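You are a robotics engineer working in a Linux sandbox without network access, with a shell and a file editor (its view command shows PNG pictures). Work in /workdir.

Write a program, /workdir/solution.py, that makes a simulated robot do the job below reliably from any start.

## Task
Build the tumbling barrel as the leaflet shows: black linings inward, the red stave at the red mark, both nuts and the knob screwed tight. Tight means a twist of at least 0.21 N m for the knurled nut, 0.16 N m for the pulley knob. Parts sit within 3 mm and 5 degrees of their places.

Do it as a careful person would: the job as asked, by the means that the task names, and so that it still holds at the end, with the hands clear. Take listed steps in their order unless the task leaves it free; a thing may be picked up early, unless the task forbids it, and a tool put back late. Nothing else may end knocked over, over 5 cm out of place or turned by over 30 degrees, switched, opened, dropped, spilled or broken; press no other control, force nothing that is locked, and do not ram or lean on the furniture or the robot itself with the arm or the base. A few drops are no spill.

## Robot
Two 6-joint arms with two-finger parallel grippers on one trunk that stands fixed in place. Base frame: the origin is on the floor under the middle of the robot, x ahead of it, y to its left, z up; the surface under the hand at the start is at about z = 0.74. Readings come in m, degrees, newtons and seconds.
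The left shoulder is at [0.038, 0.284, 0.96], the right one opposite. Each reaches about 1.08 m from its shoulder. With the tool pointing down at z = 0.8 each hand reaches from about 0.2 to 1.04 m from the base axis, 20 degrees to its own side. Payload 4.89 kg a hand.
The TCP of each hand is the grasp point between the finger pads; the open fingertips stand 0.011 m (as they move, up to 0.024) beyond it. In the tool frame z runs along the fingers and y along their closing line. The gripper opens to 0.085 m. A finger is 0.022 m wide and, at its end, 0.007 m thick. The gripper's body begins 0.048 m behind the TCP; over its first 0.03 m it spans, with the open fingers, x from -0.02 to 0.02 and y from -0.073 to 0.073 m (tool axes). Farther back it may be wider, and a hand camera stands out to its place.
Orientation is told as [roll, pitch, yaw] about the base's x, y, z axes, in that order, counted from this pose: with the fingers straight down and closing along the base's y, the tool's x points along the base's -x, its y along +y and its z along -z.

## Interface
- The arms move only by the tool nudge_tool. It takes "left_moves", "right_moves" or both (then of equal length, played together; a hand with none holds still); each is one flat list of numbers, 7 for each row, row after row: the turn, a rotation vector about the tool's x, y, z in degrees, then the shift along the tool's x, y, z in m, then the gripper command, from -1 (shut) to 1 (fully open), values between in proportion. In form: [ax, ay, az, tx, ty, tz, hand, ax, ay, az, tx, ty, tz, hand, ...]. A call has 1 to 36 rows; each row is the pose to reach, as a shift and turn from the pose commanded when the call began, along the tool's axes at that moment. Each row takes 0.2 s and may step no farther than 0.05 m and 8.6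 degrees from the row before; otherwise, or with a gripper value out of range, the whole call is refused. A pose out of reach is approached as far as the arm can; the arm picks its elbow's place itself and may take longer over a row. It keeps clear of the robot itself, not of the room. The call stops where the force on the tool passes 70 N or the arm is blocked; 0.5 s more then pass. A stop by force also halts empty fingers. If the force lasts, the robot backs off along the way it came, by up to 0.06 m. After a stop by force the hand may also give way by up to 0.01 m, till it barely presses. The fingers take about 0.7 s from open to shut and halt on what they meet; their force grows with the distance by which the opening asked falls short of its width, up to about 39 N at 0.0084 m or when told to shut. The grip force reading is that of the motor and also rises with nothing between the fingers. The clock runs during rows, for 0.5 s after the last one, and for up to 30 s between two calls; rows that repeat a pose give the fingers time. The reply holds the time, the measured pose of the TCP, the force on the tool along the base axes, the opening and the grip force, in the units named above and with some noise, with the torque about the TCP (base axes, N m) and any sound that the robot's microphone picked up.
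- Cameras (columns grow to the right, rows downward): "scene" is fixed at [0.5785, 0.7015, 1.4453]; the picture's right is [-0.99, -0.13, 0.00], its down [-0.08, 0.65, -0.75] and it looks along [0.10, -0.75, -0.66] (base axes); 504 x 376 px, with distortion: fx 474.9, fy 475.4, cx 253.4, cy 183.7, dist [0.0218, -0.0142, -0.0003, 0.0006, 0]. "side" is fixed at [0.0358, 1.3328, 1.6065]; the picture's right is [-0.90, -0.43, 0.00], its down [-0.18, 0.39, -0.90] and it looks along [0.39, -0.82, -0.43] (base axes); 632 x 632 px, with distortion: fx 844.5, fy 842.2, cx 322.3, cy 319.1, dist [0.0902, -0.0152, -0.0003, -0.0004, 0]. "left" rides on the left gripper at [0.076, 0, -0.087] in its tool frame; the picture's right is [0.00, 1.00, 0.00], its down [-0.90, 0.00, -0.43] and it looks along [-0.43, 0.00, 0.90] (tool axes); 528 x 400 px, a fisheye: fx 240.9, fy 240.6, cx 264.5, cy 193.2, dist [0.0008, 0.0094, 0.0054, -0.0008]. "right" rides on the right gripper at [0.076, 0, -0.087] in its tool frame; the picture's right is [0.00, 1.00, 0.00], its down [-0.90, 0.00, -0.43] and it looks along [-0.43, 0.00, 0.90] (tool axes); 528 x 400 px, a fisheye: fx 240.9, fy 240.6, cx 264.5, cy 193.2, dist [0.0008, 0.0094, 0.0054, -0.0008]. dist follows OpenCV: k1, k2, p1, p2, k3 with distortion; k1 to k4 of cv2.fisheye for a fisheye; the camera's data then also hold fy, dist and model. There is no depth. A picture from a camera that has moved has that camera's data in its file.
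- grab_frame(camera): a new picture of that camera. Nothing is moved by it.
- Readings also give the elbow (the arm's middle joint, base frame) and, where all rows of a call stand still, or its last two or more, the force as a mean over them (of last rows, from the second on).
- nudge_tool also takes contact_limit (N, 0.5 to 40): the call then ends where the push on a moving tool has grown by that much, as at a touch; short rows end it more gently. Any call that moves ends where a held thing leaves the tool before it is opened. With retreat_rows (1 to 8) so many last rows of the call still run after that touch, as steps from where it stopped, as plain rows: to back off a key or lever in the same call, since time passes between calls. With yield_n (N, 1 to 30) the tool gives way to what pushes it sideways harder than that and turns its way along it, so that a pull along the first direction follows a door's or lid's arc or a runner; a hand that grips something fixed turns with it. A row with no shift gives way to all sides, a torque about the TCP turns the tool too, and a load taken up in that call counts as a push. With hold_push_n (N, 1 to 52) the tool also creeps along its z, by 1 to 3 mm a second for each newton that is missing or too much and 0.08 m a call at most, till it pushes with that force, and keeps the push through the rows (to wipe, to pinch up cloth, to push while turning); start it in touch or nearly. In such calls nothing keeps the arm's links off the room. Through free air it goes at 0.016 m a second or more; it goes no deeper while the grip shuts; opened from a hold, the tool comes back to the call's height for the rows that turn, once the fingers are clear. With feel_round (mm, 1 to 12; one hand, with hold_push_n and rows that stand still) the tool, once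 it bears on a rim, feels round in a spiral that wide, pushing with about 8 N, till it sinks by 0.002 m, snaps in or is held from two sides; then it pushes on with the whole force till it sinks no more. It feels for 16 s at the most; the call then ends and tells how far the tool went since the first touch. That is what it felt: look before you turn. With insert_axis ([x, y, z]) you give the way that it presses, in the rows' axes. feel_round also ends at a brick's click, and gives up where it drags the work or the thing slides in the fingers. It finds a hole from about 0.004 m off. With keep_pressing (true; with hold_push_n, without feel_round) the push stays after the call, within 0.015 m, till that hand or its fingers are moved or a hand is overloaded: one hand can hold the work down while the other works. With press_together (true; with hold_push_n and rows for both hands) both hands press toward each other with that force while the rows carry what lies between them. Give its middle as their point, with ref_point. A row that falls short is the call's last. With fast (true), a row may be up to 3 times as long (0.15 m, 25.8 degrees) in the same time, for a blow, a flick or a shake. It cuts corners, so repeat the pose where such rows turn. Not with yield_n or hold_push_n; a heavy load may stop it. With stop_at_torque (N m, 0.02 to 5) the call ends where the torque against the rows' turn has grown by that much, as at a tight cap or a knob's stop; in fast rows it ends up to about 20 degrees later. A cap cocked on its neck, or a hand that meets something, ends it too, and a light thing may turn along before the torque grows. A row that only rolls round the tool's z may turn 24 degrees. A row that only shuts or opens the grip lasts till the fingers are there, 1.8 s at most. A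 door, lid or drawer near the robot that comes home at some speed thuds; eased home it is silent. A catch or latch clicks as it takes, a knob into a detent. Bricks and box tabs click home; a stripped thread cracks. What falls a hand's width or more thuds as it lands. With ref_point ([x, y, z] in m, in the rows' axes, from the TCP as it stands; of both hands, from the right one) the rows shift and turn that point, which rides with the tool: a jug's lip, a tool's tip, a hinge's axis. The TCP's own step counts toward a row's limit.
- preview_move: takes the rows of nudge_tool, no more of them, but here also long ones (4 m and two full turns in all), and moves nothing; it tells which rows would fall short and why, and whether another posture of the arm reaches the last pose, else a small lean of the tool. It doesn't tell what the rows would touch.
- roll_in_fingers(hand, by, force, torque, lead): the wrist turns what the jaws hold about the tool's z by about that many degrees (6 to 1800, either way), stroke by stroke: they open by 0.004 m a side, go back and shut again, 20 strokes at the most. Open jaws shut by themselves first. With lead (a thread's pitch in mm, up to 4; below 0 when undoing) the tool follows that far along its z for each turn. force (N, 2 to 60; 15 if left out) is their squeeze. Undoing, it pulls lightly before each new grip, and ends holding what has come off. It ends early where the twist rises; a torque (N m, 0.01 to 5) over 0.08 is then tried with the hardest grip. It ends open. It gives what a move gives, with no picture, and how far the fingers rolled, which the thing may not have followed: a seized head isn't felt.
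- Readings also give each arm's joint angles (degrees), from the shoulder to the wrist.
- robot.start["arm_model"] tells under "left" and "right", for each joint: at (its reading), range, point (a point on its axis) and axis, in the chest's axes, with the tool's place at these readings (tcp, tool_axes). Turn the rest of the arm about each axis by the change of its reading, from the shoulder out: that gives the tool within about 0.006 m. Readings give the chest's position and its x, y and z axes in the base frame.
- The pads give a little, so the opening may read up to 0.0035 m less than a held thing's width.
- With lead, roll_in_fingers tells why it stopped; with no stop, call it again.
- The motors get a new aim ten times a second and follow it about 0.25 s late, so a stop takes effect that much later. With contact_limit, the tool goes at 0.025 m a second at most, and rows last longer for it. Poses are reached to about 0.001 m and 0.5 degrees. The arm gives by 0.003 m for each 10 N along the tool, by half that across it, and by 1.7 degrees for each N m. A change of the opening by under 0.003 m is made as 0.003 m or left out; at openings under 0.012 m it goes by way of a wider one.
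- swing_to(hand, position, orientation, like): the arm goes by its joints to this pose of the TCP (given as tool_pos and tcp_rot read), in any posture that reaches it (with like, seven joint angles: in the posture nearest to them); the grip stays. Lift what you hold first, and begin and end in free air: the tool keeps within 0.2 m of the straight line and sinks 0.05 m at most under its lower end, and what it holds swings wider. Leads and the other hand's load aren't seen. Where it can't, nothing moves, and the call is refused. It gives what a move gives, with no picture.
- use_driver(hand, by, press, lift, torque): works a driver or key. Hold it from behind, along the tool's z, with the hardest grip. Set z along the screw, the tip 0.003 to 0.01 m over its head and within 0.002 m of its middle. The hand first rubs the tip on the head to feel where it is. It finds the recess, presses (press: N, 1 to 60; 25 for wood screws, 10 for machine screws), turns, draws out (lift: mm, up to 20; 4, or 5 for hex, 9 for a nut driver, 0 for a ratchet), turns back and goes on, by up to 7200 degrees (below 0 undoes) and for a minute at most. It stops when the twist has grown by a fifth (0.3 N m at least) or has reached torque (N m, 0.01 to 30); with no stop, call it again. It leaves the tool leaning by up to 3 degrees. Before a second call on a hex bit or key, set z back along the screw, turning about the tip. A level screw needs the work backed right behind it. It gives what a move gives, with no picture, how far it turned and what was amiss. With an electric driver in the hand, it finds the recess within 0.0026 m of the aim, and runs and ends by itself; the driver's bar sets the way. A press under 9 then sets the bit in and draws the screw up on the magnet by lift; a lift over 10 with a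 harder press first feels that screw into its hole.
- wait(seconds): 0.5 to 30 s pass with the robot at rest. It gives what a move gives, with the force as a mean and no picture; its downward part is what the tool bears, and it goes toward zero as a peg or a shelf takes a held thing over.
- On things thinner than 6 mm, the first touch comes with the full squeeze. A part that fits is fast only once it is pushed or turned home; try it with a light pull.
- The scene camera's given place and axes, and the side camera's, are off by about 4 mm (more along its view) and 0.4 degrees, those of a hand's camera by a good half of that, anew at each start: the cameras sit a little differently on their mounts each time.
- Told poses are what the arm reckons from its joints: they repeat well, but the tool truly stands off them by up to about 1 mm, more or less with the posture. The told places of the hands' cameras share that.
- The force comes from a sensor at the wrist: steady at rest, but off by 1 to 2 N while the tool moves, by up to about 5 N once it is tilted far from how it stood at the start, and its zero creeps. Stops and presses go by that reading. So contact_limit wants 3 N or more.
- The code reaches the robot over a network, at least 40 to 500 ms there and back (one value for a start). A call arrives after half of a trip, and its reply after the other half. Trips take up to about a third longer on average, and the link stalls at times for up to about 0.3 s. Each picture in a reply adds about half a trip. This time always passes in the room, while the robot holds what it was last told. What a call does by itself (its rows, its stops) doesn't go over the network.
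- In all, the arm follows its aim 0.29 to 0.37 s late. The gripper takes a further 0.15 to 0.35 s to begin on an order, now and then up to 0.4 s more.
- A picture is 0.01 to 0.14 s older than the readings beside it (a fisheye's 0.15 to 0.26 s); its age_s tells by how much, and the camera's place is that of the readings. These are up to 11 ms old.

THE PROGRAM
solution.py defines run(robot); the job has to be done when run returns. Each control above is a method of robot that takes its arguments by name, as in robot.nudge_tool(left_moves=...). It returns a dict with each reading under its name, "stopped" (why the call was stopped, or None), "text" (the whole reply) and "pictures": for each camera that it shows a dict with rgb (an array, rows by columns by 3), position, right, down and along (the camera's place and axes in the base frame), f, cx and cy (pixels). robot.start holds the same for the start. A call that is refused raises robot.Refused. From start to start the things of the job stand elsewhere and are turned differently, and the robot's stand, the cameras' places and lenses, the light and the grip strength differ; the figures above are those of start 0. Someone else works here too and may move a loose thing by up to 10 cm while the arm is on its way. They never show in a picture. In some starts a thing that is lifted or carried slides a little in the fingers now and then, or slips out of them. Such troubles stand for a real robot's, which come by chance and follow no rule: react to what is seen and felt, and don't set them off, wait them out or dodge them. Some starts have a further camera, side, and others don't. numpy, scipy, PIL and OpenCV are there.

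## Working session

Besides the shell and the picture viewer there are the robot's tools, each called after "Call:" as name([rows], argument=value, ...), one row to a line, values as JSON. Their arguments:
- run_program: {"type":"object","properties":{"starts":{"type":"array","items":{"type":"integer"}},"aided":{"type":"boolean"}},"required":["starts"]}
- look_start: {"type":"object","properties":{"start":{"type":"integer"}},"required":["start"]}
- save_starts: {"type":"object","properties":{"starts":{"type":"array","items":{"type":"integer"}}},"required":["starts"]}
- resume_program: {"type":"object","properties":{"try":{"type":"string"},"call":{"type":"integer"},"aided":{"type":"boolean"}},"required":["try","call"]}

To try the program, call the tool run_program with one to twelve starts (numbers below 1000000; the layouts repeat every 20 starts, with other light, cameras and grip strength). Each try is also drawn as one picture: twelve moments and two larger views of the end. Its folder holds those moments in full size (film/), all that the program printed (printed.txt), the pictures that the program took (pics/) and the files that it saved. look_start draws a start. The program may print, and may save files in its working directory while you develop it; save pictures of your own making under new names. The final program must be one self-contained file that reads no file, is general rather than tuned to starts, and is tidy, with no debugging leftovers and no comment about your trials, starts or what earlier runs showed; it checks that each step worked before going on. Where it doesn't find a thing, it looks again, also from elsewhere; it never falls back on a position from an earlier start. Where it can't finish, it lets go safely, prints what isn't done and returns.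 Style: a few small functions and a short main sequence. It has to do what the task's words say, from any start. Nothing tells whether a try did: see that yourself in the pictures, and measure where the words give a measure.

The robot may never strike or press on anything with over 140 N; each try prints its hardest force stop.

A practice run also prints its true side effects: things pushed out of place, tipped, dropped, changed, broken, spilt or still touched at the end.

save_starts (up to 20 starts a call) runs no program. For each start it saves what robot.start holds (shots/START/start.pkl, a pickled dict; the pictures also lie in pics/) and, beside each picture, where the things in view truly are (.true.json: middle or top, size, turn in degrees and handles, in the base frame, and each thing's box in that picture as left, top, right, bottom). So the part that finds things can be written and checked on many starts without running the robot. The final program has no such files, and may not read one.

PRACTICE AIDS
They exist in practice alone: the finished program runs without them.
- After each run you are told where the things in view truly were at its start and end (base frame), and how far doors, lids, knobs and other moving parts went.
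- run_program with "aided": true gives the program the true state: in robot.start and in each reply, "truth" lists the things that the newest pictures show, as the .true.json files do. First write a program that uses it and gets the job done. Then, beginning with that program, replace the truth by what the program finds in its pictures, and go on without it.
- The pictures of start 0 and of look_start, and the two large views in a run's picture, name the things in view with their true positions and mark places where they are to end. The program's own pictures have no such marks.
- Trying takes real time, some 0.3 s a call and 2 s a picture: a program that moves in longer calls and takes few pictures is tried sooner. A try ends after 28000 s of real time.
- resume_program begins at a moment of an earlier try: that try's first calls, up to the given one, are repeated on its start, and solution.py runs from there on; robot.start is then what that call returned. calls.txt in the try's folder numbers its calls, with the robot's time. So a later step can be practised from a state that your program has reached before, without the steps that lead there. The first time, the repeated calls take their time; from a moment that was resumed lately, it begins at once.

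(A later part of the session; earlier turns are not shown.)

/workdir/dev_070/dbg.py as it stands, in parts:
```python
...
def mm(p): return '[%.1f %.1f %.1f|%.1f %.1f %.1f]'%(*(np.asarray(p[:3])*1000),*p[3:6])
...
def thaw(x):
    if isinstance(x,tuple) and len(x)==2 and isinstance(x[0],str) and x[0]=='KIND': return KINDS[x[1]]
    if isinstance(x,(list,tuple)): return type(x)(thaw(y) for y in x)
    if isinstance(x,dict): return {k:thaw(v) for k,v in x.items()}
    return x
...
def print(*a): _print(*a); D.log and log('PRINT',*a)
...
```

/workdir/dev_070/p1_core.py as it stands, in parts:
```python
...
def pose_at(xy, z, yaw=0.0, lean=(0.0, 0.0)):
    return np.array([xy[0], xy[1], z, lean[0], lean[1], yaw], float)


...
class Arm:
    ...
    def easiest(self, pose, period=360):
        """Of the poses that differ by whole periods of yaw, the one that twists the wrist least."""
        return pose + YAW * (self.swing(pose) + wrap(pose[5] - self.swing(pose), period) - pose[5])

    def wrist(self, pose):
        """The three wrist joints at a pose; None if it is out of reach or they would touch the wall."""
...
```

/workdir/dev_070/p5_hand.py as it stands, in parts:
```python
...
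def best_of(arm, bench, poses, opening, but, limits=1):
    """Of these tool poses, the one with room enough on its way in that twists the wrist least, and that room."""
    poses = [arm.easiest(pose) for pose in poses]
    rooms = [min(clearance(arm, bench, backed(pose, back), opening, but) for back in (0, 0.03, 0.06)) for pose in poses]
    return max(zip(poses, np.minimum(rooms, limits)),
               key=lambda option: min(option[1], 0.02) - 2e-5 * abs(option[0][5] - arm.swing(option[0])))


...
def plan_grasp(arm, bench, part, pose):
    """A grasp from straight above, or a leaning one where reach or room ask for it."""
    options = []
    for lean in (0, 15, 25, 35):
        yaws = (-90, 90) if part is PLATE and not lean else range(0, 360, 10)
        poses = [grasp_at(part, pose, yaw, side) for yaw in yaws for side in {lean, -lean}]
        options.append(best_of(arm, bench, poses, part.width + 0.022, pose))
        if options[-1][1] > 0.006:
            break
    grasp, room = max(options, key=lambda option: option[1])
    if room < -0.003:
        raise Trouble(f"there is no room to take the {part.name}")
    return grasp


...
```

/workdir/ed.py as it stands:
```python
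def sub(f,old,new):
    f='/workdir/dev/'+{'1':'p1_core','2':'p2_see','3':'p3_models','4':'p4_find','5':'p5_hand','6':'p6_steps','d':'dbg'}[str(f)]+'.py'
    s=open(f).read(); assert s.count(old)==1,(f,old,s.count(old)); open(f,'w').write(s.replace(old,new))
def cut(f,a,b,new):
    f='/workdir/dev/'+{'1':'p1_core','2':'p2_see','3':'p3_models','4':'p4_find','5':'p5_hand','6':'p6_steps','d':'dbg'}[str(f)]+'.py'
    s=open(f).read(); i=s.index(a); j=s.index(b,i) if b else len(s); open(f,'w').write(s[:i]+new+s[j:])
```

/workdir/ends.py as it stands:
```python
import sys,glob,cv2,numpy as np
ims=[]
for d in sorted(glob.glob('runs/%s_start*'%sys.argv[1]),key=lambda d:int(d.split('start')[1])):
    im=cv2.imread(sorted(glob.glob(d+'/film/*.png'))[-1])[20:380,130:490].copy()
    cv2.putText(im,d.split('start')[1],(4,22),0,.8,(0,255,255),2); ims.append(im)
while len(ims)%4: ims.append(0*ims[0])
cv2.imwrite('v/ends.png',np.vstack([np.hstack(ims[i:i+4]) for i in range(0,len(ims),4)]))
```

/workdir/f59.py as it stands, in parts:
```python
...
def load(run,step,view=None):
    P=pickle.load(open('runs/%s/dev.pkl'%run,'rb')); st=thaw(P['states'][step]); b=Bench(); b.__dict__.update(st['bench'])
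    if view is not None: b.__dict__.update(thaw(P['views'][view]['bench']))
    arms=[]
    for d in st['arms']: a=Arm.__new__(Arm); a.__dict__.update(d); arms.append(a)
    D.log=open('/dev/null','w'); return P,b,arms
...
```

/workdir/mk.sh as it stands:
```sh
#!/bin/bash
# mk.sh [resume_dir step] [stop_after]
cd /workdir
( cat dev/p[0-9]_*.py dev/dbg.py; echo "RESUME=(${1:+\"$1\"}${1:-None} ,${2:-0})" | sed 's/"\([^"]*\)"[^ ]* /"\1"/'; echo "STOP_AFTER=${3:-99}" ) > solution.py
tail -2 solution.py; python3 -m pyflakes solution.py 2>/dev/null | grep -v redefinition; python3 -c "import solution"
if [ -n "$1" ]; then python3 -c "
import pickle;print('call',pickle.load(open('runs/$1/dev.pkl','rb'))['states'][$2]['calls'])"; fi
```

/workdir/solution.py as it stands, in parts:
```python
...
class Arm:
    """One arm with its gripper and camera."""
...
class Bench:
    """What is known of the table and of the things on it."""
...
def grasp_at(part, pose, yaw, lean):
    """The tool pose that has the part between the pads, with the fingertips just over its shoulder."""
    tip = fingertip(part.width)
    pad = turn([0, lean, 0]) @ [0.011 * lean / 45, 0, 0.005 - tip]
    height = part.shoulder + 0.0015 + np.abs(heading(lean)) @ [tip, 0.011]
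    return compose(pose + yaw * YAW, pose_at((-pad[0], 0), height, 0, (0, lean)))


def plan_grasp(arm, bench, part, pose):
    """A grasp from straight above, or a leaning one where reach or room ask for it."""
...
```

```bash
cd /workdir && python3 - <<'E'
from ed import *
sub(5,'''        options.append(best_of(arm, bench, poses, part.width + 0.022, pose))
''','''        # The part may turn out to lie a little farther off, or nearer to the wall.
        spare = [arm.wrist(arm.easiest(grasp) + pose_at((0.004, -0.004), 0)) is not None for grasp in poses]
        options.append(best_of(arm, bench, poses, part.width + 0.022, pose, spare))
''')
E
./mk.sh 071_start109 24 24
```

```text
RESUME=("071_start109",24)
STOP_AFTER=24
call 740
```

Call:
resume_program(try="071_start109", call=740)

```text
start 109: the program ran to its end; ended at 1427 s after 32 calls; force stops 0; side effects: none; picture: runs/072_start109/film.png
truly, at the start (base frame, m): barrel foot middle [0.715, -0.054, 0.824], turned -79.0 degrees; barrel stave middle [0.566, 0.2, 0.806], turned 101.0 degrees; barrel stave middle [0.615, 0.21, 0.806], turned 101.0 degrees; barrel stave middle [0.664, 0.219, 0.806], turned 101.0 degrees; barrel stave middle [0.713, 0.229, 0.806], turned 101.0 degrees; red hatch stave middle [0.581, 0.122, 0.806], turned 101.0 degrees; barrel stave middle [0.63, 0.131, 0.806], turned 101.0 degrees; barrel stave middle [0.679, 0.141, 0.806], turned 101.0 degrees; barrel stave middle [0.728, 0.15, 0.806], turned 101.0 degrees; lifter bar middle [0.588, 0.271, 0.8], turned -79.0 degrees; lifter bar middle [0.666, 0.286, 0.8], turned -79.0 degrees; barrel top plate middle [0.728, -0.308, 0.776], turned -171.0 degrees; nylon spacer middle [0.554, -0.309, 0.744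], turned -122.0 degrees; nylon spacer middle [0.493, -0.443, 0.744], turned -144.0 degrees; belt pulley middle [0.836, -0.536, 0.748], turned 161.0 degrees; knurled nut middle [0.55, -0.367, 0.746], turned -73.0 degrees
truly, at the end (base frame, m): barrel foot middle [0.696, -0.04, 0.824], turned -79.0 degrees; barrel stave middle [0.634, -0.027, 0.812], turned 78.0 degrees; barrel stave middle [0.708, 0.021, 0.812], turned -12.0 degrees; barrel stave middle [0.748, -0.005, 0.812], turned -57.0 degrees; barrel stave middle [0.661, 0.013, 0.812], turned 33.0 degrees; red hatch stave middle [0.643, -0.075, 0.812], turned 123.0 degrees; barrel stave middle [0.731, -0.092, 0.812], turned -146.0 degrees; barrel stave middle [0.683, -0.102, 0.812], turned 168.0 degrees; barrel stave middle [0.758, -0.052, 0.812], turned -102.0 degrees; lifter bar middle [0.69, -0.011, 0.806], turned -79.0 degrees; lifter bar middle [0.701, -0.07, 0.806], turned -79.0 degrees; barrel top plate middle [0.696, -0.04, 0.9], turned -80.0 degrees; nylon spacer middle [0.71, -0.124, 0.886], turned -174.0 degrees; nylon spacer middle [0.679, 0.043, 0.886], turned -108.0 degrees; belt pulley middle [0.696, -0.04, 0.914], turned -168.0 degrees; knurled nut middle [0.711, -0.124, 0.897], turned 31.0 degrees
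dev stop
calls 772 t 1426.8 views 3
```

```bash
cd /workdir && grep -v "look \|  fit \|loose\|search" runs/072_start109/log.txt | cut -c1-150 | head -30
```

```text
740 0 STEP 24 the pulley
740 0   plan_grasp -> [834.6 -534.5 763.9|-19.2 -16.1 -50.0]
746 1377   find_flat pulley  0.33 [835.8 -535.5 740.0|0.0 0.0 68.0]
748 1380   feel close_on [0.3 -0.4 0.5|0.2 -0.1 -0.1] F [0.1 0.  1. ] w 0.0788
749 1383   grip 0.0561 F [0.4 0.  0.6] 27.9
750 1384   free_spot -> [ 0.8354 -0.4251  0.74  ]
753 1393   feel set_aside [0.4 -0.6 5.8|0.1 -0.1 0.1] F [0.2 0.4 1.6] w 0.0561
755 1395   set_aside -> None
755 1395   plan_grasp -> [835.4 -425.1 761.0|0.0 0.0 -14.9]
758 1400   find_flat pulley  0.32 [836.3 -425.7 740.0|0.0 0.0 104.9]
760 1404   feel close_on [0.4 0.1 0.1|-0.1 0.0 -0.1] F [0.7 0.  0.8] w 0.0779
761 1406   grip 0.0556 F [0.4 0.1 0.8] 27.7
770 1424   feel press_home [0.0 0.1 3.7|-0.0 -0.0 -0.1] F [-0.1  0.   1.2] w 0.0556
772 1427 PRINT dev stop
772 1427 PRINT calls 772 t 1426.8 views 3
```

```bash
cd /workdir && ./mk.sh >/dev/null && cp solution.py /tmp/newsol.py && cat > f61.py <<'E'
import pickle,glob,sys,numpy as np
sys.path.insert(0,'/tmp'); import newsol as S
S.log=lambda *a:None
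def old(arm,bench,part,pose):
    options=[]
    for lean in (0,15,25,35):
        yaws=(-90,90) if part is S.PLATE and not lean else range(0,360,10)
        poses=[S.grasp_at(part,pose,yaw,side) for yaw in yaws for side in {lean,-lean}]
        options.append(S.best_of(arm,bench,poses,part.width+.022,pose))
        if options[-1][1]>.006: break
    return max(options,key=lambda o:o[1])
def one(d):
    st=S.thaw(pickle.load(open(d+'/dev.pkl','rb'))['states'][14])
    a=S.Arm.__new__(S.Arm); a.__dict__.update(st['arms'][1]); b=S.Bench(); b.__dict__.update(st['bench']); out=[]
    for part,pose in b.loose:
        o,r=old(a,b,part,pose)
        try: n=S.plan_grasp(a,b,part,pose)
        except S.Trouble as e: out.append((d[-8:],part.name,'FAIL',r)); continue
        if np.abs(n-o).max()>1e-6: out.append((d[-8:],part.name,S.mm(o),round(r*1000),'->',S.mm(n),round(1000*S.best_of(a,b,[n],part.width+.022,pose)[1])))
    return out,len(b.loose)
from multiprocessing import Pool
R=Pool(4).map(one,sorted(glob.glob('runs/06[56]_*')+glob.glob('runs/071_*')))
for out,_ in R:
    for o in out: print(*o)
print(sum(n for _,n in R),'plans')
E
time python3 f61.py
```

```text
_start64 pulley [802.5 -472.3 763.2|-15.0 0.0 -90.0] 12 -> [802.1 -472.0 763.9|-19.2 -16.1 -50.0] 25
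_start76 knob [842.5 -476.4 766.4|-15.0 0.0 -90.0] 12 -> [841.2 -476.0 766.8|-19.2 -16.1 -50.0] 27
_start78 knob [647.3 -484.0 766.4|-14.8 -2.6 -80.0] 10 -> [646.2 -483.5 766.8|-19.2 -16.1 -50.0] 23
start106 knob [792.5 -417.5 764.3|0.0 0.0 -30.0] 12 -> [791.8 -416.7 766.4|-11.5 -9.6 -50.0] 21
start109 pulley [830.0 -534.8 763.2|-14.8 -2.6 -80.0] 10 -> [829.6 -534.5 763.9|-19.2 -16.1 -50.0] 23
_start98 knob [645.0 -481.4 766.4|-15.0 0.0 -90.0] 8 -> [643.7 -481.0 766.8|-19.2 -16.1 -50.0] 25
252 plans
real	1m5.429s
user	2m5.490s
sys	0m2.082s
```

```bash
cd /workdir && cat dev/p[0-9]_*.py > solution.py && python3 -c "import solution" && awk 'length>120' solution.py | wc -l; grep -n "open(\|pickle\|truth\|aided\|import" solution.py; cp -r dev dev_073; cp solution.py dev_073/solution_final.py; md5sum solution.py
```

```text
0
6:import copy
7:from collections import namedtuple
9:import cv2
10:import numpy as np
11:from scipy import ndimage
12:from scipy.optimize import least_squares
13:from scipy.spatial.transform import Rotation
6d253ee5b91949743ea0414d531729ae  solution.py
```

Call:
run_program(starts=[110,111,112,113,114,115,116,117,118,119,120,121])

```text
start 110: the program ran to its end; ended at 1476 s after 755 calls; force stops 0; side effects: none; picture: runs/073_start110/film.png
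truly, at the start (base frame, m): barrel foot middle [0.724, -0.016, 0.824], turned -84.0 degrees; barrel stave middle [0.619, 0.251, 0.806], turned 91.0 degrees; barrel stave middle [0.669, 0.252, 0.806], turned 91.0 degrees; barrel stave middle [0.719, 0.253, 0.806], turned 91.0 degrees; barrel stave middle [0.769, 0.254, 0.806], turned 91.0 degrees; red hatch stave middle [0.621, 0.171, 0.806], turned 91.0 degrees; barrel stave middle [0.671, 0.172, 0.806], turned 91.0 degrees; barrel stave middle [0.721, 0.173, 0.806], turned 91.0 degrees; barrel stave middle [0.771, 0.174, 0.806], turned 91.0 degrees; lifter bar middle [0.652, 0.316, 0.8], turned -89.0 degrees; lifter bar middle [0.732, 0.318, 0.8], turned -89.0 degrees; barrel top plate middle [0.748, -0.256, 0.776], turned -92.0 degrees; nylon spacer middle [0.54, -0.03, 0.744], turned 36.0 degrees; nylon spacer middle [0.486, 0.048, 0.744], turned -16.0 degrees; belt pulley middle [0.867, -0.428, 0.748], turned 147.0 degrees; knurled nut middle [0.605, -0.273, 0.746], turned 54.0 degrees
truly, at the end (base frame, m): barrel foot middle [0.725, -0.016, 0.824], turned -84.0 degrees; barrel stave middle [0.664, 0.002, 0.812], turned 73.0 degrees; barrel stave middle [0.743, 0.044, 0.812], turned -17.0 degrees; barrel stave middle [0.78, 0.014, 0.812], turned -62.0 degrees; barrel stave middle [0.695, 0.039, 0.812], turned 28.0 degrees; red hatch stave middle [0.669, -0.046, 0.812], turned 118.0 degrees; barrel stave middle [0.755, -0.072, 0.812], turned -151.0 degrees; barrel stave middle [0.708, -0.077, 0.812], turned 164.0 degrees; barrel stave middle [0.785, -0.033, 0.812], turned -107.0 degrees; lifter bar middle [0.721, 0.014, 0.806], turned 96.0 degrees; lifter bar middle [0.728, -0.046, 0.806], turned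 96.0 degrees; barrel top plate middle [0.725, -0.017, 0.9], turned -85.0 degrees; nylon spacer middle [0.715, 0.069, 0.886], turned 21.0 degrees; nylon spacer middle [0.732, -0.101, 0.886], turned -55.0 degrees; belt pulley middle [0.725, -0.017, 0.914], turned -175.0 degrees; knurled nut middle [0.716, 0.068, 0.897], turned 134.0 degrees
Trouble with the top plate: the top plate is no longer where it was.
The barrel is built.

start 111: the program ran to its end; ended at 1455 s after 738 calls; force stops 0; side effects: none; picture: runs/073_start111/film.png
truly, at the start (base frame, m): barrel foot middle [0.616, 0.016, 0.824], turned -88.0 degrees; barrel stave middle [0.533, 0.294, 0.806], turned 82.0 degrees; barrel stave middle [0.583, 0.287, 0.806], turned 82.0 degrees; barrel stave middle [0.632, 0.28, 0.806], turned 82.0 degrees; barrel stave middle [0.682, 0.273, 0.806], turned 82.0 degrees; red hatch stave middle [0.522, 0.214, 0.806], turned 82.0 degrees; barrel stave middle [0.572, 0.207, 0.806], turned 82.0 degrees; barrel stave middle [0.621, 0.2, 0.806], turned 82.0 degrees; barrel stave middle [0.671, 0.193, 0.806], turned 82.0 degrees; lifter bar middle [0.577, 0.353, 0.8], turned -98.0 degrees; lifter bar middle [0.656, 0.342, 0.8], turned -98.0 degrees; barrel top plate middle [0.677, -0.25, 0.776], turned 77.0 degrees; nylon spacer middle [0.47, 0.092, 0.744], turned 33.0 degrees; nylon spacer middle [0.481, -0.18, 0.744], turned -82.0 degrees; belt pulley middle [0.501, -0.433, 0.748], turned -118.0 degrees; knurled nut middle [0.464, -0.251, 0.746], turned -58.0 degrees
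truly, at the end (base frame, m): barrel foot middle [0.616, 0.017, 0.824], turned -89.0 degrees; barrel stave middle [0.558, 0.039, 0.812], turned 69.0 degrees; barrel stave middle [0.591, 0.074, 0.812], turned 24.0 degrees; barrel stave middle [0.674, 0.043, 0.812], turned -66.0 degrees; barrel stave middle [0.639, 0.075, 0.812], turned -21.0 degrees; red hatch stave middle [0.559, -0.009, 0.812], turned 114.0 degrees; barrel stave middle [0.676, -0.005, 0.812], turned -111.0 degrees; barrel stave middle [0.595, -0.043, 0.812], turned 159.0 degrees; barrel stave middle [0.643, -0.041, 0.812], turned -156.0 degrees; lifter bar middle [0.615, 0.047, 0.806], turned 91.0 degrees; lifter bar middle [0.617, -0.013, 0.806], turned 92.0 degrees; barrel top plate middle [0.617, 0.017, 0.9], turned 91.0 degrees; nylon spacer middle [0.618, -0.068, 0.886], turned 110.0 degrees; nylon spacer middle [0.613, 0.102, 0.886], turned -73.0 degrees; belt pulley middle [0.617, 0.017, 0.914], turned -88.0 degrees; knurled nut middle [0.619, -0.068, 0.897], turned 31.0 degrees
The barrel is built.

start 112: the program ran to its end; ended at 1541 s after 806 calls; force stops 0; side effects: none; picture: runs/073_start112/film.png
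truly, at the start (base frame, m): barrel foot middle [0.767, -0.054, 0.824], turned -86.0 degrees; barrel stave middle [0.718, 0.223, 0.806], turned 110.0 degrees; barrel stave middle [0.765, 0.24, 0.806], turned 110.0 degrees; barrel stave middle [0.812, 0.257, 0.806], turned 110.0 degrees; barrel stave middle [0.859, 0.274, 0.806], turned 110.0 degrees; red hatch stave middle [0.745, 0.148, 0.806], turned 110.0 degrees; barrel stave middle [0.792, 0.165, 0.806], turned 110.0 degrees; barrel stave middle [0.839, 0.182, 0.806], turned 110.0 degrees; barrel stave middle [0.886, 0.199, 0.806], turned 110.0 degrees; lifter bar middle [0.729, 0.296, 0.8], turned -70.0 degrees; lifter bar middle [0.804, 0.323, 0.8], turned -70.0 degrees; barrel top plate middle [0.802, -0.376, 0.776], turned 83.0 degrees; nylon spacer middle [0.711, -0.201, 0.744], turned -63.0 degrees; nylon spacer middle [0.624, 0.029, 0.744], turned -147.0 degrees; belt pulley middle [0.636, -0.57, 0.748], turned -139.0 degrees; knurled nut middle [0.764, -0.218, 0.746], turned 177.0 degrees
truly, at the end (base frame, m): barrel foot middle [0.703, -0.031, 0.824], turned -86.0 degrees; barrel stave middle [0.763, -0.051, 0.812], turned -109.0 degrees; barrel stave middle [0.759, -0.002, 0.812], turned -64.0 degrees; barrel stave middle [0.675, 0.026, 0.812], turned 26.0 degrees; barrel stave middle [0.644, -0.01, 0.812], turned 71.0 degrees; red hatch stave middle [0.647, -0.058, 0.812], turned 116.0 degrees; barrel stave middle [0.684, -0.09, 0.812], turned 161.0 degrees; barrel stave middle [0.731, -0.087, 0.812], turned -154.0 degrees; barrel stave middle [0.723, 0.029, 0.812], turned -19.0 degrees; lifter bar middle [0.702, -0.001, 0.806], turned -86.0 degrees; lifter bar middle [0.705, -0.061,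 0.806], turned -87.0 degrees; barrel top plate middle [0.703, -0.03, 0.9], turned 93.0 degrees; nylon spacer middle [0.698, 0.054, 0.886], turned 179.0 degrees; nylon spacer middle [0.708, -0.116, 0.886], turned -131.0 degrees; belt pulley middle [0.703, -0.031, 0.914], turned -86.0 degrees; knurled nut middle [0.709, -0.116, 0.897], turned -107.0 degrees
The barrel is built.

start 113: the program ran to its end; ended at 1971 s after 978 calls; force stops 0; side effects: none; picture: runs/073_start113/film.png
truly, at the start (base frame, m): barrel foot middle [0.607, -0.064, 0.824], turned -77.0 degrees; barrel stave middle [0.499, 0.209, 0.806], turned 113.0 degrees; barrel stave middle [0.545, 0.229, 0.806], turned 113.0 degrees; barrel stave middle [0.591, 0.249, 0.806], turned 113.0 degrees; barrel stave middle [0.637, 0.269, 0.806], turned 113.0 degrees; red hatch stave middle [0.531, 0.136, 0.806], turned 113.0 degrees; barrel stave middle [0.577, 0.156, 0.806], turned 113.0 degrees; barrel stave middle [0.623, 0.175, 0.806], turned 113.0 degrees; barrel stave middle [0.669, 0.195, 0.806], turned 113.0 degrees; lifter bar middle [0.506, 0.283, 0.8], turned -67.0 degrees; lifter bar middle [0.579, 0.315, 0.8], turned -67.0 degrees; barrel top plate middle [0.653, -0.308, 0.776], turned -92.0 degrees; nylon spacer middle [0.435, -0.08, 0.744], turned -30.0 degrees; nylon spacer middle [0.452, -0.283, 0.744], turned -93.0 degrees; belt pulley middle [0.634, -0.502, 0.748], turned 151.0 degrees; knurled nut middle [0.499, -0.279, 0.746], turned 117.0 degrees
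truly, at the end (base frame, m): barrel foot middle [0.608, -0.065, 0.824], turned -77.0 degrees; barrel stave middle [0.659, -0.028, 0.812], turned -55.0 degrees; barrel stave middle [0.619, -0.003, 0.812], turned -10.0 degrees; barrel stave middle [0.571, -0.013, 0.812], turned 35.0 degrees; barrel stave middle [0.546, -0.054, 0.812], turned 80.0 degrees; red hatch stave middle [0.557, -0.101, 0.812], turned 125.0 degrees; barrel stave middle [0.597, -0.127, 0.812], turned 170.0 degrees; barrel stave middle [0.644, -0.115, 0.812], turned -145.0 degrees; barrel stave middle [0.67, -0.075, 0.812], turned -100.0 degrees; lifter bar middle [0.601, -0.036, 0.806], turned -77.0 degrees; lifter bar middle [0.614, -0.094, 0.806], turned -77.0 degrees; barrel top plate middle [0.608, -0.064, 0.9], turned -78.0 degrees; nylon spacer middle [0.625, -0.148, 0.886], turned -67.0 degrees; nylon spacer middle [0.588, 0.018, 0.886], turned -77.0 degrees; belt pulley middle [0.607, -0.065, 0.914], turned -168.0 degrees; knurled nut middle [0.626, -0.147, 0.897], turned -129.0 degrees
Trouble with a stave: the stave has slipped out of the fingers.
Trouble with the spacer: the fingers missed the spacer.
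Trouble with the nut: the nut has slipped out of the fingers.
Trouble with the nut: the nut has slipped out of the fingers.
The barrel is built.

start 114: the program ran to its end; ended at 1568 s after 773 calls; force stops 0; side effects: none; picture: runs/073_start114/film.png
truly, at the start (base frame, m): barrel foot middle [0.796, -0.078, 0.824], turned -93.0 degrees; barrel stave middle [0.753, 0.233, 0.806], turned 91.0 degrees; barrel stave middle [0.803, 0.234, 0.806], turned 91.0 degrees; barrel stave middle [0.852, 0.235, 0.806], turned 91.0 degrees; barrel stave middle [0.902, 0.237, 0.806], turned 91.0 degrees; red hatch stave middle [0.755, 0.153, 0.806], turned 91.0 degrees; barrel stave middle [0.805, 0.154, 0.806], turned 91.0 degrees; barrel stave middle [0.855, 0.155, 0.806], turned 91.0 degrees; barrel stave middle [0.904, 0.157, 0.806], turned 91.0 degrees; lifter bar middle [0.786, 0.299, 0.8], turned -89.0 degrees; lifter bar middle [0.866, 0.301, 0.8], turned -89.0 degrees; barrel top plate middle [0.835, -0.317, 0.776], turned -7.0 degrees; nylon spacer middle [0.687, -0.225, 0.744], turned 72.0 degrees; nylon spacer middle [0.598, -0.068, 0.744], turned -76.0 degrees; belt pulley middle [0.616, -0.536, 0.748], turned 4.0 degrees; knurled nut middle [0.643, -0.31, 0.746], turned 146.0 degrees
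truly, at the end (base frame, m): barrel foot middle [0.714, -0.021, 0.824], turned -93.0 degrees; barrel stave middle [0.771, -0.047, 0.812], turned -116.0 degrees; barrel stave middle [0.741, 0.036, 0.812], turned -26.0 degrees; barrel stave middle [0.692, 0.038, 0.812], turned 19.0 degrees; barrel stave middle [0.657, 0.006, 0.812], turned 64.0 degrees; red hatch stave middle [0.655, -0.043, 0.812], turned 109.0 degrees; barrel stave middle [0.687, -0.078, 0.812], turned 154.0 degrees; barrel stave middle [0.735, -0.08, 0.812], turned -161.0 degrees; barrel stave middle [0.773, 0.001, 0.812], turned -71.0 degrees; lifter bar middle [0.716, 0.009, 0.806], turned -92.0 degrees; lifter bar middle [0.712, -0.051, 0.806], turned -93.0 degrees; barrel top plate middle [0.714, -0.021, 0.9], turned -94.0 degrees; nylon spacer middle [0.708, -0.106, 0.886], turned 67.0 degrees; nylon spacer middle [0.718, 0.064, 0.886], turned -60.0 degrees; belt pulley middle [0.714, -0.021, 0.914], turned 87.0 degrees; knurled nut middle [0.718, 0.064, 0.897], turned -138.0 degrees
The barrel is built.

start 115: the program ran to its end; ended at 1847 s after 820 calls; force stops 0; side effects: none; picture: runs/073_start115/film.png
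truly, at the start (base frame, m): barrel foot middle [0.753, -0.017, 0.824], turned 179.0 degrees; barrel stave middle [0.614, 0.236, 0.806], turned 114.0 degrees; barrel stave middle [0.659, 0.256, 0.806], turned 114.0 degrees; barrel stave middle [0.705, 0.277, 0.806], turned 114.0 degrees; barrel stave middle [0.751, 0.297, 0.806], turned 114.0 degrees; red hatch stave middle [0.646, 0.163, 0.806], turned 114.0 degrees; barrel stave middle [0.692, 0.183, 0.806], turned 114.0 degrees; barrel stave middle [0.737, 0.204, 0.806], turned 114.0 degrees; barrel stave middle [0.783, 0.224, 0.806], turned 114.0 degrees; lifter bar middle [0.619, 0.31, 0.8], turned -66.0 degrees; lifter bar middle [0.692, 0.342, 0.8], turned -66.0 degrees; barrel top plate middle [0.729, -0.251, 0.776], turned -94.0 degrees; nylon spacer middle [0.587, 0.024, 0.744], turned -1.0 degrees; nylon spacer middle [0.83, -0.394, 0.744], turned 147.0 degrees; belt pulley middle [0.678, -0.471, 0.748], turned 56.0 degrees; knurled nut middle [0.555, -0.24, 0.746], turned -82.0 degrees
truly, at the end (base frame, m): barrel foot middle [0.721, -0.006, 0.824], turned 179.0 degrees; barrel stave middle [0.745, -0.064, 0.812], turned -158.0 degrees; barrel stave middle [0.779, -0.03, 0.812], turned -113.0 degrees; barrel stave middle [0.779, 0.018, 0.812], turned -68.0 degrees; barrel stave middle [0.746, 0.052, 0.812], turned -23.0 degrees; red hatch stave middle [0.697, 0.052, 0.812], turned 22.0 degrees; barrel stave middle [0.663, 0.019, 0.812], turned 67.0 degrees; barrel stave middle [0.662, -0.03, 0.812], turned 112.0 degrees; barrel stave middle [0.697, -0.064, 0.812], turned 157.0 degrees; lifter bar middle [0.751, -0.006, 0.806], turned -1.0 degrees; lifter bar middle [0.691, -0.006, 0.806],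 turned 0.0 degrees; barrel top plate middle [0.721, -0.005, 0.9], turned -1.0 degrees; nylon spacer middle [0.806, -0.006, 0.886], turned -14.0 degrees; nylon spacer middle [0.636, -0.004, 0.886], turned 161.0 degrees; belt pulley middle [0.721, -0.005, 0.914], turned 175.0 degrees; knurled nut middle [0.806, -0.007, 0.897], turned -30.0 degrees
The barrel is built.

start 116: the program ran to its end; ended at 1455 s after 802 calls; force stops 0; side effects: none; picture: runs/073_start116/film.png
truly, at the start (base frame, m): barrel foot middle [0.721, -0.016, 0.824], turned -89.0 degrees; barrel stave middle [0.647, 0.306, 0.806], turned 66.0 degrees; barrel stave middle [0.693, 0.286, 0.806], turned 66.0 degrees; barrel stave middle [0.739, 0.266, 0.806], turned 66.0 degrees; barrel stave middle [0.785, 0.246, 0.806], turned 66.0 degrees; red hatch stave middle [0.615, 0.233, 0.806], turned 66.0 degrees; barrel stave middle [0.661, 0.213, 0.806], turned 66.0 degrees; barrel stave middle [0.707, 0.193, 0.806], turned 66.0 degrees; barrel stave middle [0.752, 0.172, 0.806], turned 66.0 degrees; lifter bar middle [0.706, 0.351, 0.8], turned -114.0 degrees; lifter bar middle [0.779, 0.319, 0.8], turned -114.0 degrees; barrel top plate middle [0.827, -0.296, 0.776], turned -89.0 degrees; nylon spacer middle [0.574, -0.134, 0.744], turned -27.0 degrees; nylon spacer middle [0.897, -0.099, 0.744], turned -160.0 degrees; belt pulley middle [0.575, -0.368, 0.748], turned 74.0 degrees; knurled nut middle [0.664, -0.152, 0.746], turned -179.0 degrees
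truly, at the end (base frame, m): barrel foot middle [0.722, -0.015, 0.824], turned -89.0 degrees; barrel stave middle [0.663, 0.007, 0.812], turned 69.0 degrees; barrel stave middle [0.696, 0.042, 0.812], turned 24.0 degrees; barrel stave middle [0.744, 0.043, 0.812], turned -21.0 degrees; barrel stave middle [0.779, 0.011, 0.812], turned -66.0 degrees; red hatch stave middle [0.664, -0.041, 0.812], turned 114.0 degrees; barrel stave middle [0.781, -0.037, 0.812], turned -111.0 degrees; barrel stave middle [0.748, -0.073, 0.812], turned -156.0 degrees; barrel stave middle [0.7, -0.075, 0.812], turned 159.0 degrees; lifter bar middle [0.721, 0.014, 0.806], turned 92.0 degrees; lifter bar middle [0.723, -0.045, 0.806], turned 91.0 degrees; barrel top plate middle [0.722, -0.015, 0.9], turned -89.0 degrees; nylon spacer middle [0.719, 0.07, 0.886], turned -35.0 degrees; nylon spacer middle [0.723, -0.1, 0.886], turned 178.0 degrees; belt pulley middle [0.722, -0.015, 0.914], turned 87.0 degrees; knurled nut middle [0.724, -0.1, 0.897], turned -83.0 degrees
Trouble with the top plate: the top plate is no longer where it was.
The barrel is built.

start 117: the program ran to its end; ended at 1567 s after 750 calls; force stops 0; side effects: none; picture: runs/073_start117/film.png
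truly, at the start (base frame, m): barrel foot middle [0.729, 0.007, 0.824], turned -90.0 degrees; barrel stave middle [0.653, 0.31, 0.806], turned 84.0 degrees; barrel stave middle [0.703, 0.305, 0.806], turned 84.0 degrees; barrel stave middle [0.752, 0.299, 0.806], turned 84.0 degrees; barrel stave middle [0.802, 0.294, 0.806], turned 84.0 degrees; red hatch stave middle [0.645, 0.23, 0.806], turned 84.0 degrees; barrel stave middle [0.694, 0.225, 0.806], turned 84.0 degrees; barrel stave middle [0.744, 0.22, 0.806], turned 84.0 degrees; barrel stave middle [0.794, 0.215, 0.806], turned 84.0 degrees; lifter bar middle [0.694, 0.371, 0.8], turned -96.0 degrees; lifter bar middle [0.774, 0.363, 0.8], turned -96.0 degrees; barrel top plate middle [0.716, -0.249, 0.776], turned -71.0 degrees; nylon spacer middle [0.588, 0.003, 0.744], turned 95.0 degrees; nylon spacer middle [0.659, -0.454, 0.744], turned -157.0 degrees; belt pulley middle [0.589, -0.485, 0.748], turned -164.0 degrees; knurled nut middle [0.548, -0.197, 0.746], turned 51.0 degrees
truly, at the end (base frame, m): barrel foot middle [0.73, 0.007, 0.824], turned -91.0 degrees; barrel stave middle [0.672, 0.032, 0.812], turned 67.0 degrees; barrel stave middle [0.706, 0.066, 0.812], turned 22.0 degrees; barrel stave middle [0.788, 0.032, 0.812], turned -68.0 degrees; barrel stave middle [0.754, 0.066, 0.812], turned -23.0 degrees; red hatch stave middle [0.672, -0.016, 0.812], turned 112.0 degrees; barrel stave middle [0.788, -0.017, 0.812], turned -113.0 degrees; barrel stave middle [0.706, -0.051, 0.812], turned 157.0 degrees; barrel stave middle [0.754, -0.051, 0.812], turned -158.0 degrees; lifter bar middle [0.73, 0.038, 0.806], turned 90.0 degrees; lifter bar middle [0.73, -0.022, 0.806], turned 89.0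 degrees; barrel top plate middle [0.729, 0.008, 0.9], turned -91.0 degrees; nylon spacer middle [0.728, -0.078, 0.886], turned 65.0 degrees; nylon spacer middle [0.73, 0.092, 0.886], turned 172.0 degrees; belt pulley middle [0.729, 0.008, 0.914], turned -5.0 degrees; knurled nut middle [0.729, -0.078, 0.897], turned 144.0 degrees
The barrel is built.

start 118: the program ran to its end; ended at 1803 s after 803 calls; force stops 0; side effects: none; picture: runs/073_start118/film.png
truly, at the start (base frame, m): barrel foot middle [0.583, -0.002, 0.824], turned -83.0 degrees; barrel stave middle [0.586, 0.256, 0.806], turned 102.0 degrees; barrel stave middle [0.635, 0.267, 0.806], turned 102.0 degrees; barrel stave middle [0.683, 0.278, 0.806], turned 102.0 degrees; barrel stave middle [0.732, 0.288, 0.806], turned 102.0 degrees; red hatch stave middle [0.603, 0.178, 0.806], turned 102.0 degrees; barrel stave middle [0.652, 0.189, 0.806], turned 102.0 degrees; barrel stave middle [0.7, 0.199, 0.806], turned 102.0 degrees; barrel stave middle [0.749, 0.21, 0.806], turned 102.0 degrees; lifter bar middle [0.606, 0.327, 0.8], turned -78.0 degrees; lifter bar middle [0.684, 0.344, 0.8], turned -78.0 degrees; barrel top plate middle [0.678, -0.3, 0.776], turned 175.0 degrees; nylon spacer middle [0.441, 0.187, 0.744], turned 58.0 degrees; nylon spacer middle [0.43, 0.003, 0.744], turned 77.0 degrees; belt pulley middle [0.469, -0.385, 0.748], turned 61.0 degrees; knurled nut middle [0.512, -0.233, 0.746], turned -8.0 degrees
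truly, at the end (base frame, m): barrel foot middle [0.583, -0.002, 0.824], turned -83.0 degrees; barrel stave middle [0.644, -0.018, 0.812], turned -105.0 degrees; barrel stave middle [0.598, 0.059, 0.812], turned -15.0 degrees; barrel stave middle [0.55, 0.053, 0.812], turned 30.0 degrees; barrel stave middle [0.521, 0.014, 0.812], turned 75.0 degrees; red hatch stave middle [0.528, -0.033, 0.812], turned 120.0 degrees; barrel stave middle [0.566, -0.063, 0.812], turned 165.0 degrees; barrel stave middle [0.614, -0.056, 0.812], turned -150.0 degrees; barrel stave middle [0.637, 0.03, 0.812], turned -60.0 degrees; lifter bar middle [0.579, 0.028, 0.806], turned -82.0 degrees; lifter bar middle [0.587, -0.032, 0.806], turned -82.0 degrees; barrel top plate middle [0.583, -0.001, 0.9], turned 96.0 degrees; nylon spacer middle [0.593, -0.086, 0.886], turned 21.0 degrees; nylon spacer middle [0.571, 0.083, 0.886], turned 70.0 degrees; belt pulley middle [0.582, -0.002, 0.914], turned 94.0 degrees; knurled nut middle [0.572, 0.083, 0.897], turned 39.0 degrees
Trouble with the top plate: the top plate has slipped out of the fingers.
Trouble with the nut: the nut has slipped out of the fingers.
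Trouble with the nut: there is no room to take the nut.
The barrel is built.

start 119: the program ran to its end; ended at 1661 s after 872 calls; force stops 0; side effects: none; picture: runs/073_start119/film.png
truly, at the start (base frame, m): barrel foot middle [0.822, -0.025, 0.824], turned 84.0 degrees; barrel stave middle [0.727, 0.272, 0.806], turned 93.0 degrees; barrel stave middle [0.777, 0.274, 0.806], turned 93.0 degrees; barrel stave middle [0.827, 0.276, 0.806], turned 93.0 degrees; barrel stave middle [0.877, 0.278, 0.806], turned 93.0 degrees; red hatch stave middle [0.731, 0.192, 0.806], turned 93.0 degrees; barrel stave middle [0.781, 0.194, 0.806], turned 93.0 degrees; barrel stave middle [0.831, 0.196, 0.806], turned 93.0 degrees; barrel stave middle [0.881, 0.199, 0.806], turned 93.0 degrees; lifter bar middle [0.759, 0.338, 0.8], turned -87.0 degrees; lifter bar middle [0.839, 0.342, 0.8], turned -87.0 degrees; barrel top plate middle [0.841, -0.263, 0.776], turned 1.0 degrees; nylon spacer middle [0.663, -0.049, 0.744], turned -111.0 degrees; nylon spacer middle [0.652, 0.044, 0.744], turned 122.0 degrees; belt pulley middle [0.792, -0.427, 0.748], turned -116.0 degrees; knurled nut middle [0.692, -0.244, 0.746], turned 44.0 degrees
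truly, at the end (base frame, m): barrel foot middle [0.724, -0.001, 0.824], turned 85.0 degrees; barrel stave middle [0.665, -0.02, 0.812], turned 107.0 degrees; barrel stave middle [0.695, -0.056, 0.812], turned 152.0 degrees; barrel stave middle [0.742, -0.06, 0.812], turned -163.0 degrees; barrel stave middle [0.78, -0.029, 0.812], turned -118.0 degrees; red hatch stave middle [0.785, 0.019, 0.812], turned -73.0 degrees; barrel stave middle [0.754, 0.055, 0.812], turned -28.0 degrees; barrel stave middle [0.705, 0.059, 0.812], turned 17.0 degrees; barrel stave middle [0.669, 0.029, 0.812], turned 62.0 degrees; lifter bar middle [0.721, -0.03, 0.806], turned 85.0 degrees; lifter bar middle [0.727, 0.029, 0.806], turned 85.0 degrees; barrel top plate middle [0.725, 0.0, 0.9], turned -96.0 degrees; nylon spacer middle [0.717, -0.085, 0.886], turned -148.0 degrees; nylon spacer middle [0.733, 0.084, 0.886], turned -78.0 degrees; belt pulley middle [0.725, 0.0, 0.914], turned -96.0 degrees; knurled nut middle [0.732, 0.084, 0.897], turned 159.0 degrees
Trouble with the pulley: the pulley has slipped out of the fingers.
Trouble with the pulley: the pulley has slipped out of the fingers.
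The barrel is built.

start 120: the program ran to its end; ended at 1793 s after 834 calls; force stops 0; side effects: none; picture: runs/073_start120/film.png
truly, at the start (base frame, m): barrel foot middle [0.779, -0.047, 0.824], turned -89.0 degrees; barrel stave middle [0.669, 0.235, 0.806], turned 103.0 degrees; barrel stave middle [0.717, 0.246, 0.806], turned 103.0 degrees; barrel stave middle [0.766, 0.258, 0.806], turned 103.0 degrees; barrel stave middle [0.815, 0.269, 0.806], turned 103.0 degrees; red hatch stave middle [0.686, 0.157, 0.806], turned 103.0 degrees; barrel stave middle [0.735, 0.168, 0.806], turned 103.0 degrees; barrel stave middle [0.784, 0.18, 0.806], turned 103.0 degrees; barrel stave middle [0.833, 0.191, 0.806], turned 103.0 degrees; lifter bar middle [0.688, 0.307, 0.8], turned -77.0 degrees; lifter bar middle [0.766, 0.324, 0.8], turned -77.0 degrees; barrel top plate middle [0.841, -0.343, 0.776], turned -87.0 degrees; nylon spacer middle [0.591, 0.014, 0.744], turned 117.0 degrees; nylon spacer middle [0.688, -0.197, 0.744], turned 82.0 degrees; belt pulley middle [0.597, -0.475, 0.748], turned -9.0 degrees; knurled nut middle [0.695, -0.352, 0.746], turned -25.0 degrees
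truly, at the end (base frame, m): barrel foot middle [0.721, -0.009, 0.824], turned -90.0 degrees; barrel stave middle [0.778, 0.016, 0.812], turned -67.0 degrees; barrel stave middle [0.744, 0.049, 0.812], turned -22.0 degrees; barrel stave middle [0.696, 0.05, 0.812], turned 23.0 degrees; barrel stave middle [0.662, 0.015, 0.812], turned 68.0 degrees; red hatch stave middle [0.663, -0.034, 0.812], turned 113.0 degrees; barrel stave middle [0.697, -0.067, 0.812], turned 158.0 degrees; barrel stave middle [0.745, -0.067, 0.812], turned -157.0 degrees; barrel stave middle [0.779, -0.032, 0.812], turned -112.0 degrees; lifter bar middle [0.721, 0.021, 0.806], turned -90.0 degrees; lifter bar middle [0.72, -0.039, 0.806], turned -90.0 degrees; barrel top plate middle [0.72, -0.009, 0.9], turned -90.0 degrees; nylon spacer middle [0.72, -0.094, 0.886], turned 99.0 degrees; nylon spacer middle [0.72, 0.077, 0.886], turned 89.0 degrees; belt pulley middle [0.72, -0.009, 0.914], turned 0.0 degrees; knurled nut middle [0.721, -0.094, 0.897], turned 74.0 degrees
Trouble with the top plate: the top plate is no longer where it was.
The barrel is built.

start 121: the program ran to its end; ended at 1735 s after 928 calls; force stops 0; side effects: none; picture: runs/073_start121/film.png
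truly, at the start (base frame, m): barrel foot middle [0.775, -0.012, 0.824], turned 13.0 degrees; barrel stave middle [0.699, 0.302, 0.806], turned 75.0 degrees; barrel stave middle [0.747, 0.289, 0.806], turned 75.0 degrees; barrel stave middle [0.796, 0.276, 0.806], turned 75.0 degrees; barrel stave middle [0.844, 0.262, 0.806], turned 75.0 degrees; red hatch stave middle [0.678, 0.225, 0.806], turned 75.0 degrees; barrel stave middle [0.726, 0.212, 0.806], turned 75.0 degrees; barrel stave middle [0.774, 0.198, 0.806], turned 75.0 degrees; barrel stave middle [0.823, 0.185, 0.806], turned 75.0 degrees; lifter bar middle [0.75, 0.355, 0.8], turned -105.0 degrees; lifter bar middle [0.827, 0.334, 0.8], turned -105.0 degrees; barrel top plate middle [0.84, -0.261, 0.776], turned -93.0 degrees; nylon spacer middle [0.582, -0.089, 0.744], turned 71.0 degrees; nylon spacer middle [0.593, 0.078, 0.744], turned 22.0 degrees; belt pulley middle [0.625, -0.447, 0.748], turned 70.0 degrees; knurled nut middle [0.623, -0.264, 0.746], turned -84.0 degrees
truly, at the end (base frame, m): barrel foot middle [0.722, 0.0, 0.824], turned 14.0 degrees; barrel stave middle [0.712, -0.062, 0.812], turned 172.0 degrees; barrel stave middle [0.672, -0.038, 0.812], turned 126.0 degrees; barrel stave middle [0.685, 0.051, 0.812], turned 37.0 degrees; barrel stave middle [0.66, 0.009, 0.812], turned 82.0 degrees; red hatch stave middle [0.76, -0.05, 0.812], turned -143.0 degrees; barrel stave middle [0.731, 0.063, 0.812], turned -9.0 degrees; barrel stave middle [0.784, -0.009, 0.812], turned -98.0 degrees; barrel stave middle [0.772, 0.038, 0.812], turned -53.0 degrees; lifter bar middle [0.692, -0.007, 0.806], turned -166.0 degrees; lifter bar middle [0.751, 0.007, 0.806], turned -166.0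 degrees; barrel top plate middle [0.722, 0.0, 0.9], turned 14.0 degrees; nylon spacer middle [0.639, -0.021, 0.886], turned 97.0 degrees; nylon spacer middle [0.804, 0.02, 0.886], turned -20.0 degrees; belt pulley middle [0.722, 0.0, 0.914], turned 100.0 degrees; knurled nut middle [0.639, -0.021, 0.897], turned 123.0 degrees
Trouble with the spacer: the fingers missed the spacer.
Trouble with the nut: the nut has slipped out of the fingers.
Trouble with the nut: the nut does not go home.
The barrel is built.
```

```bash
cd /workdir && python3 ends.py 073; md5sum solution.py runs/073_start110/solution.py
```

```text
6d253ee5b91949743ea0414d531729ae  solution.py
6d253ee5b91949743ea0414d531729ae  runs/073_start110/solution.py
```

View /workdir/v/ends.png

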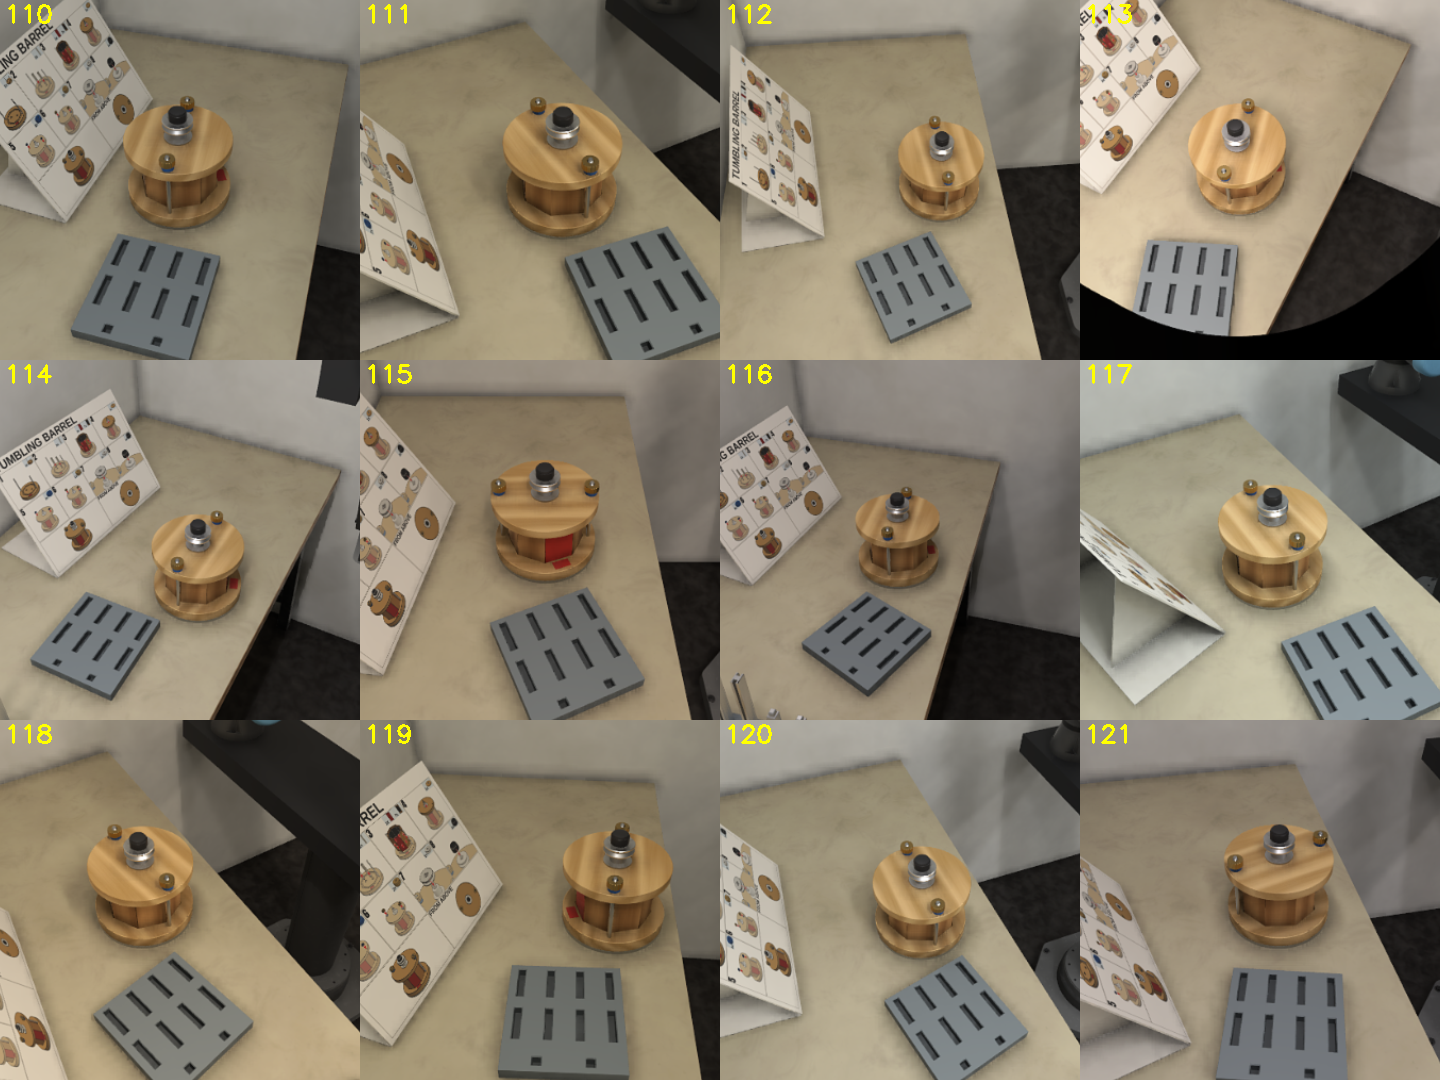

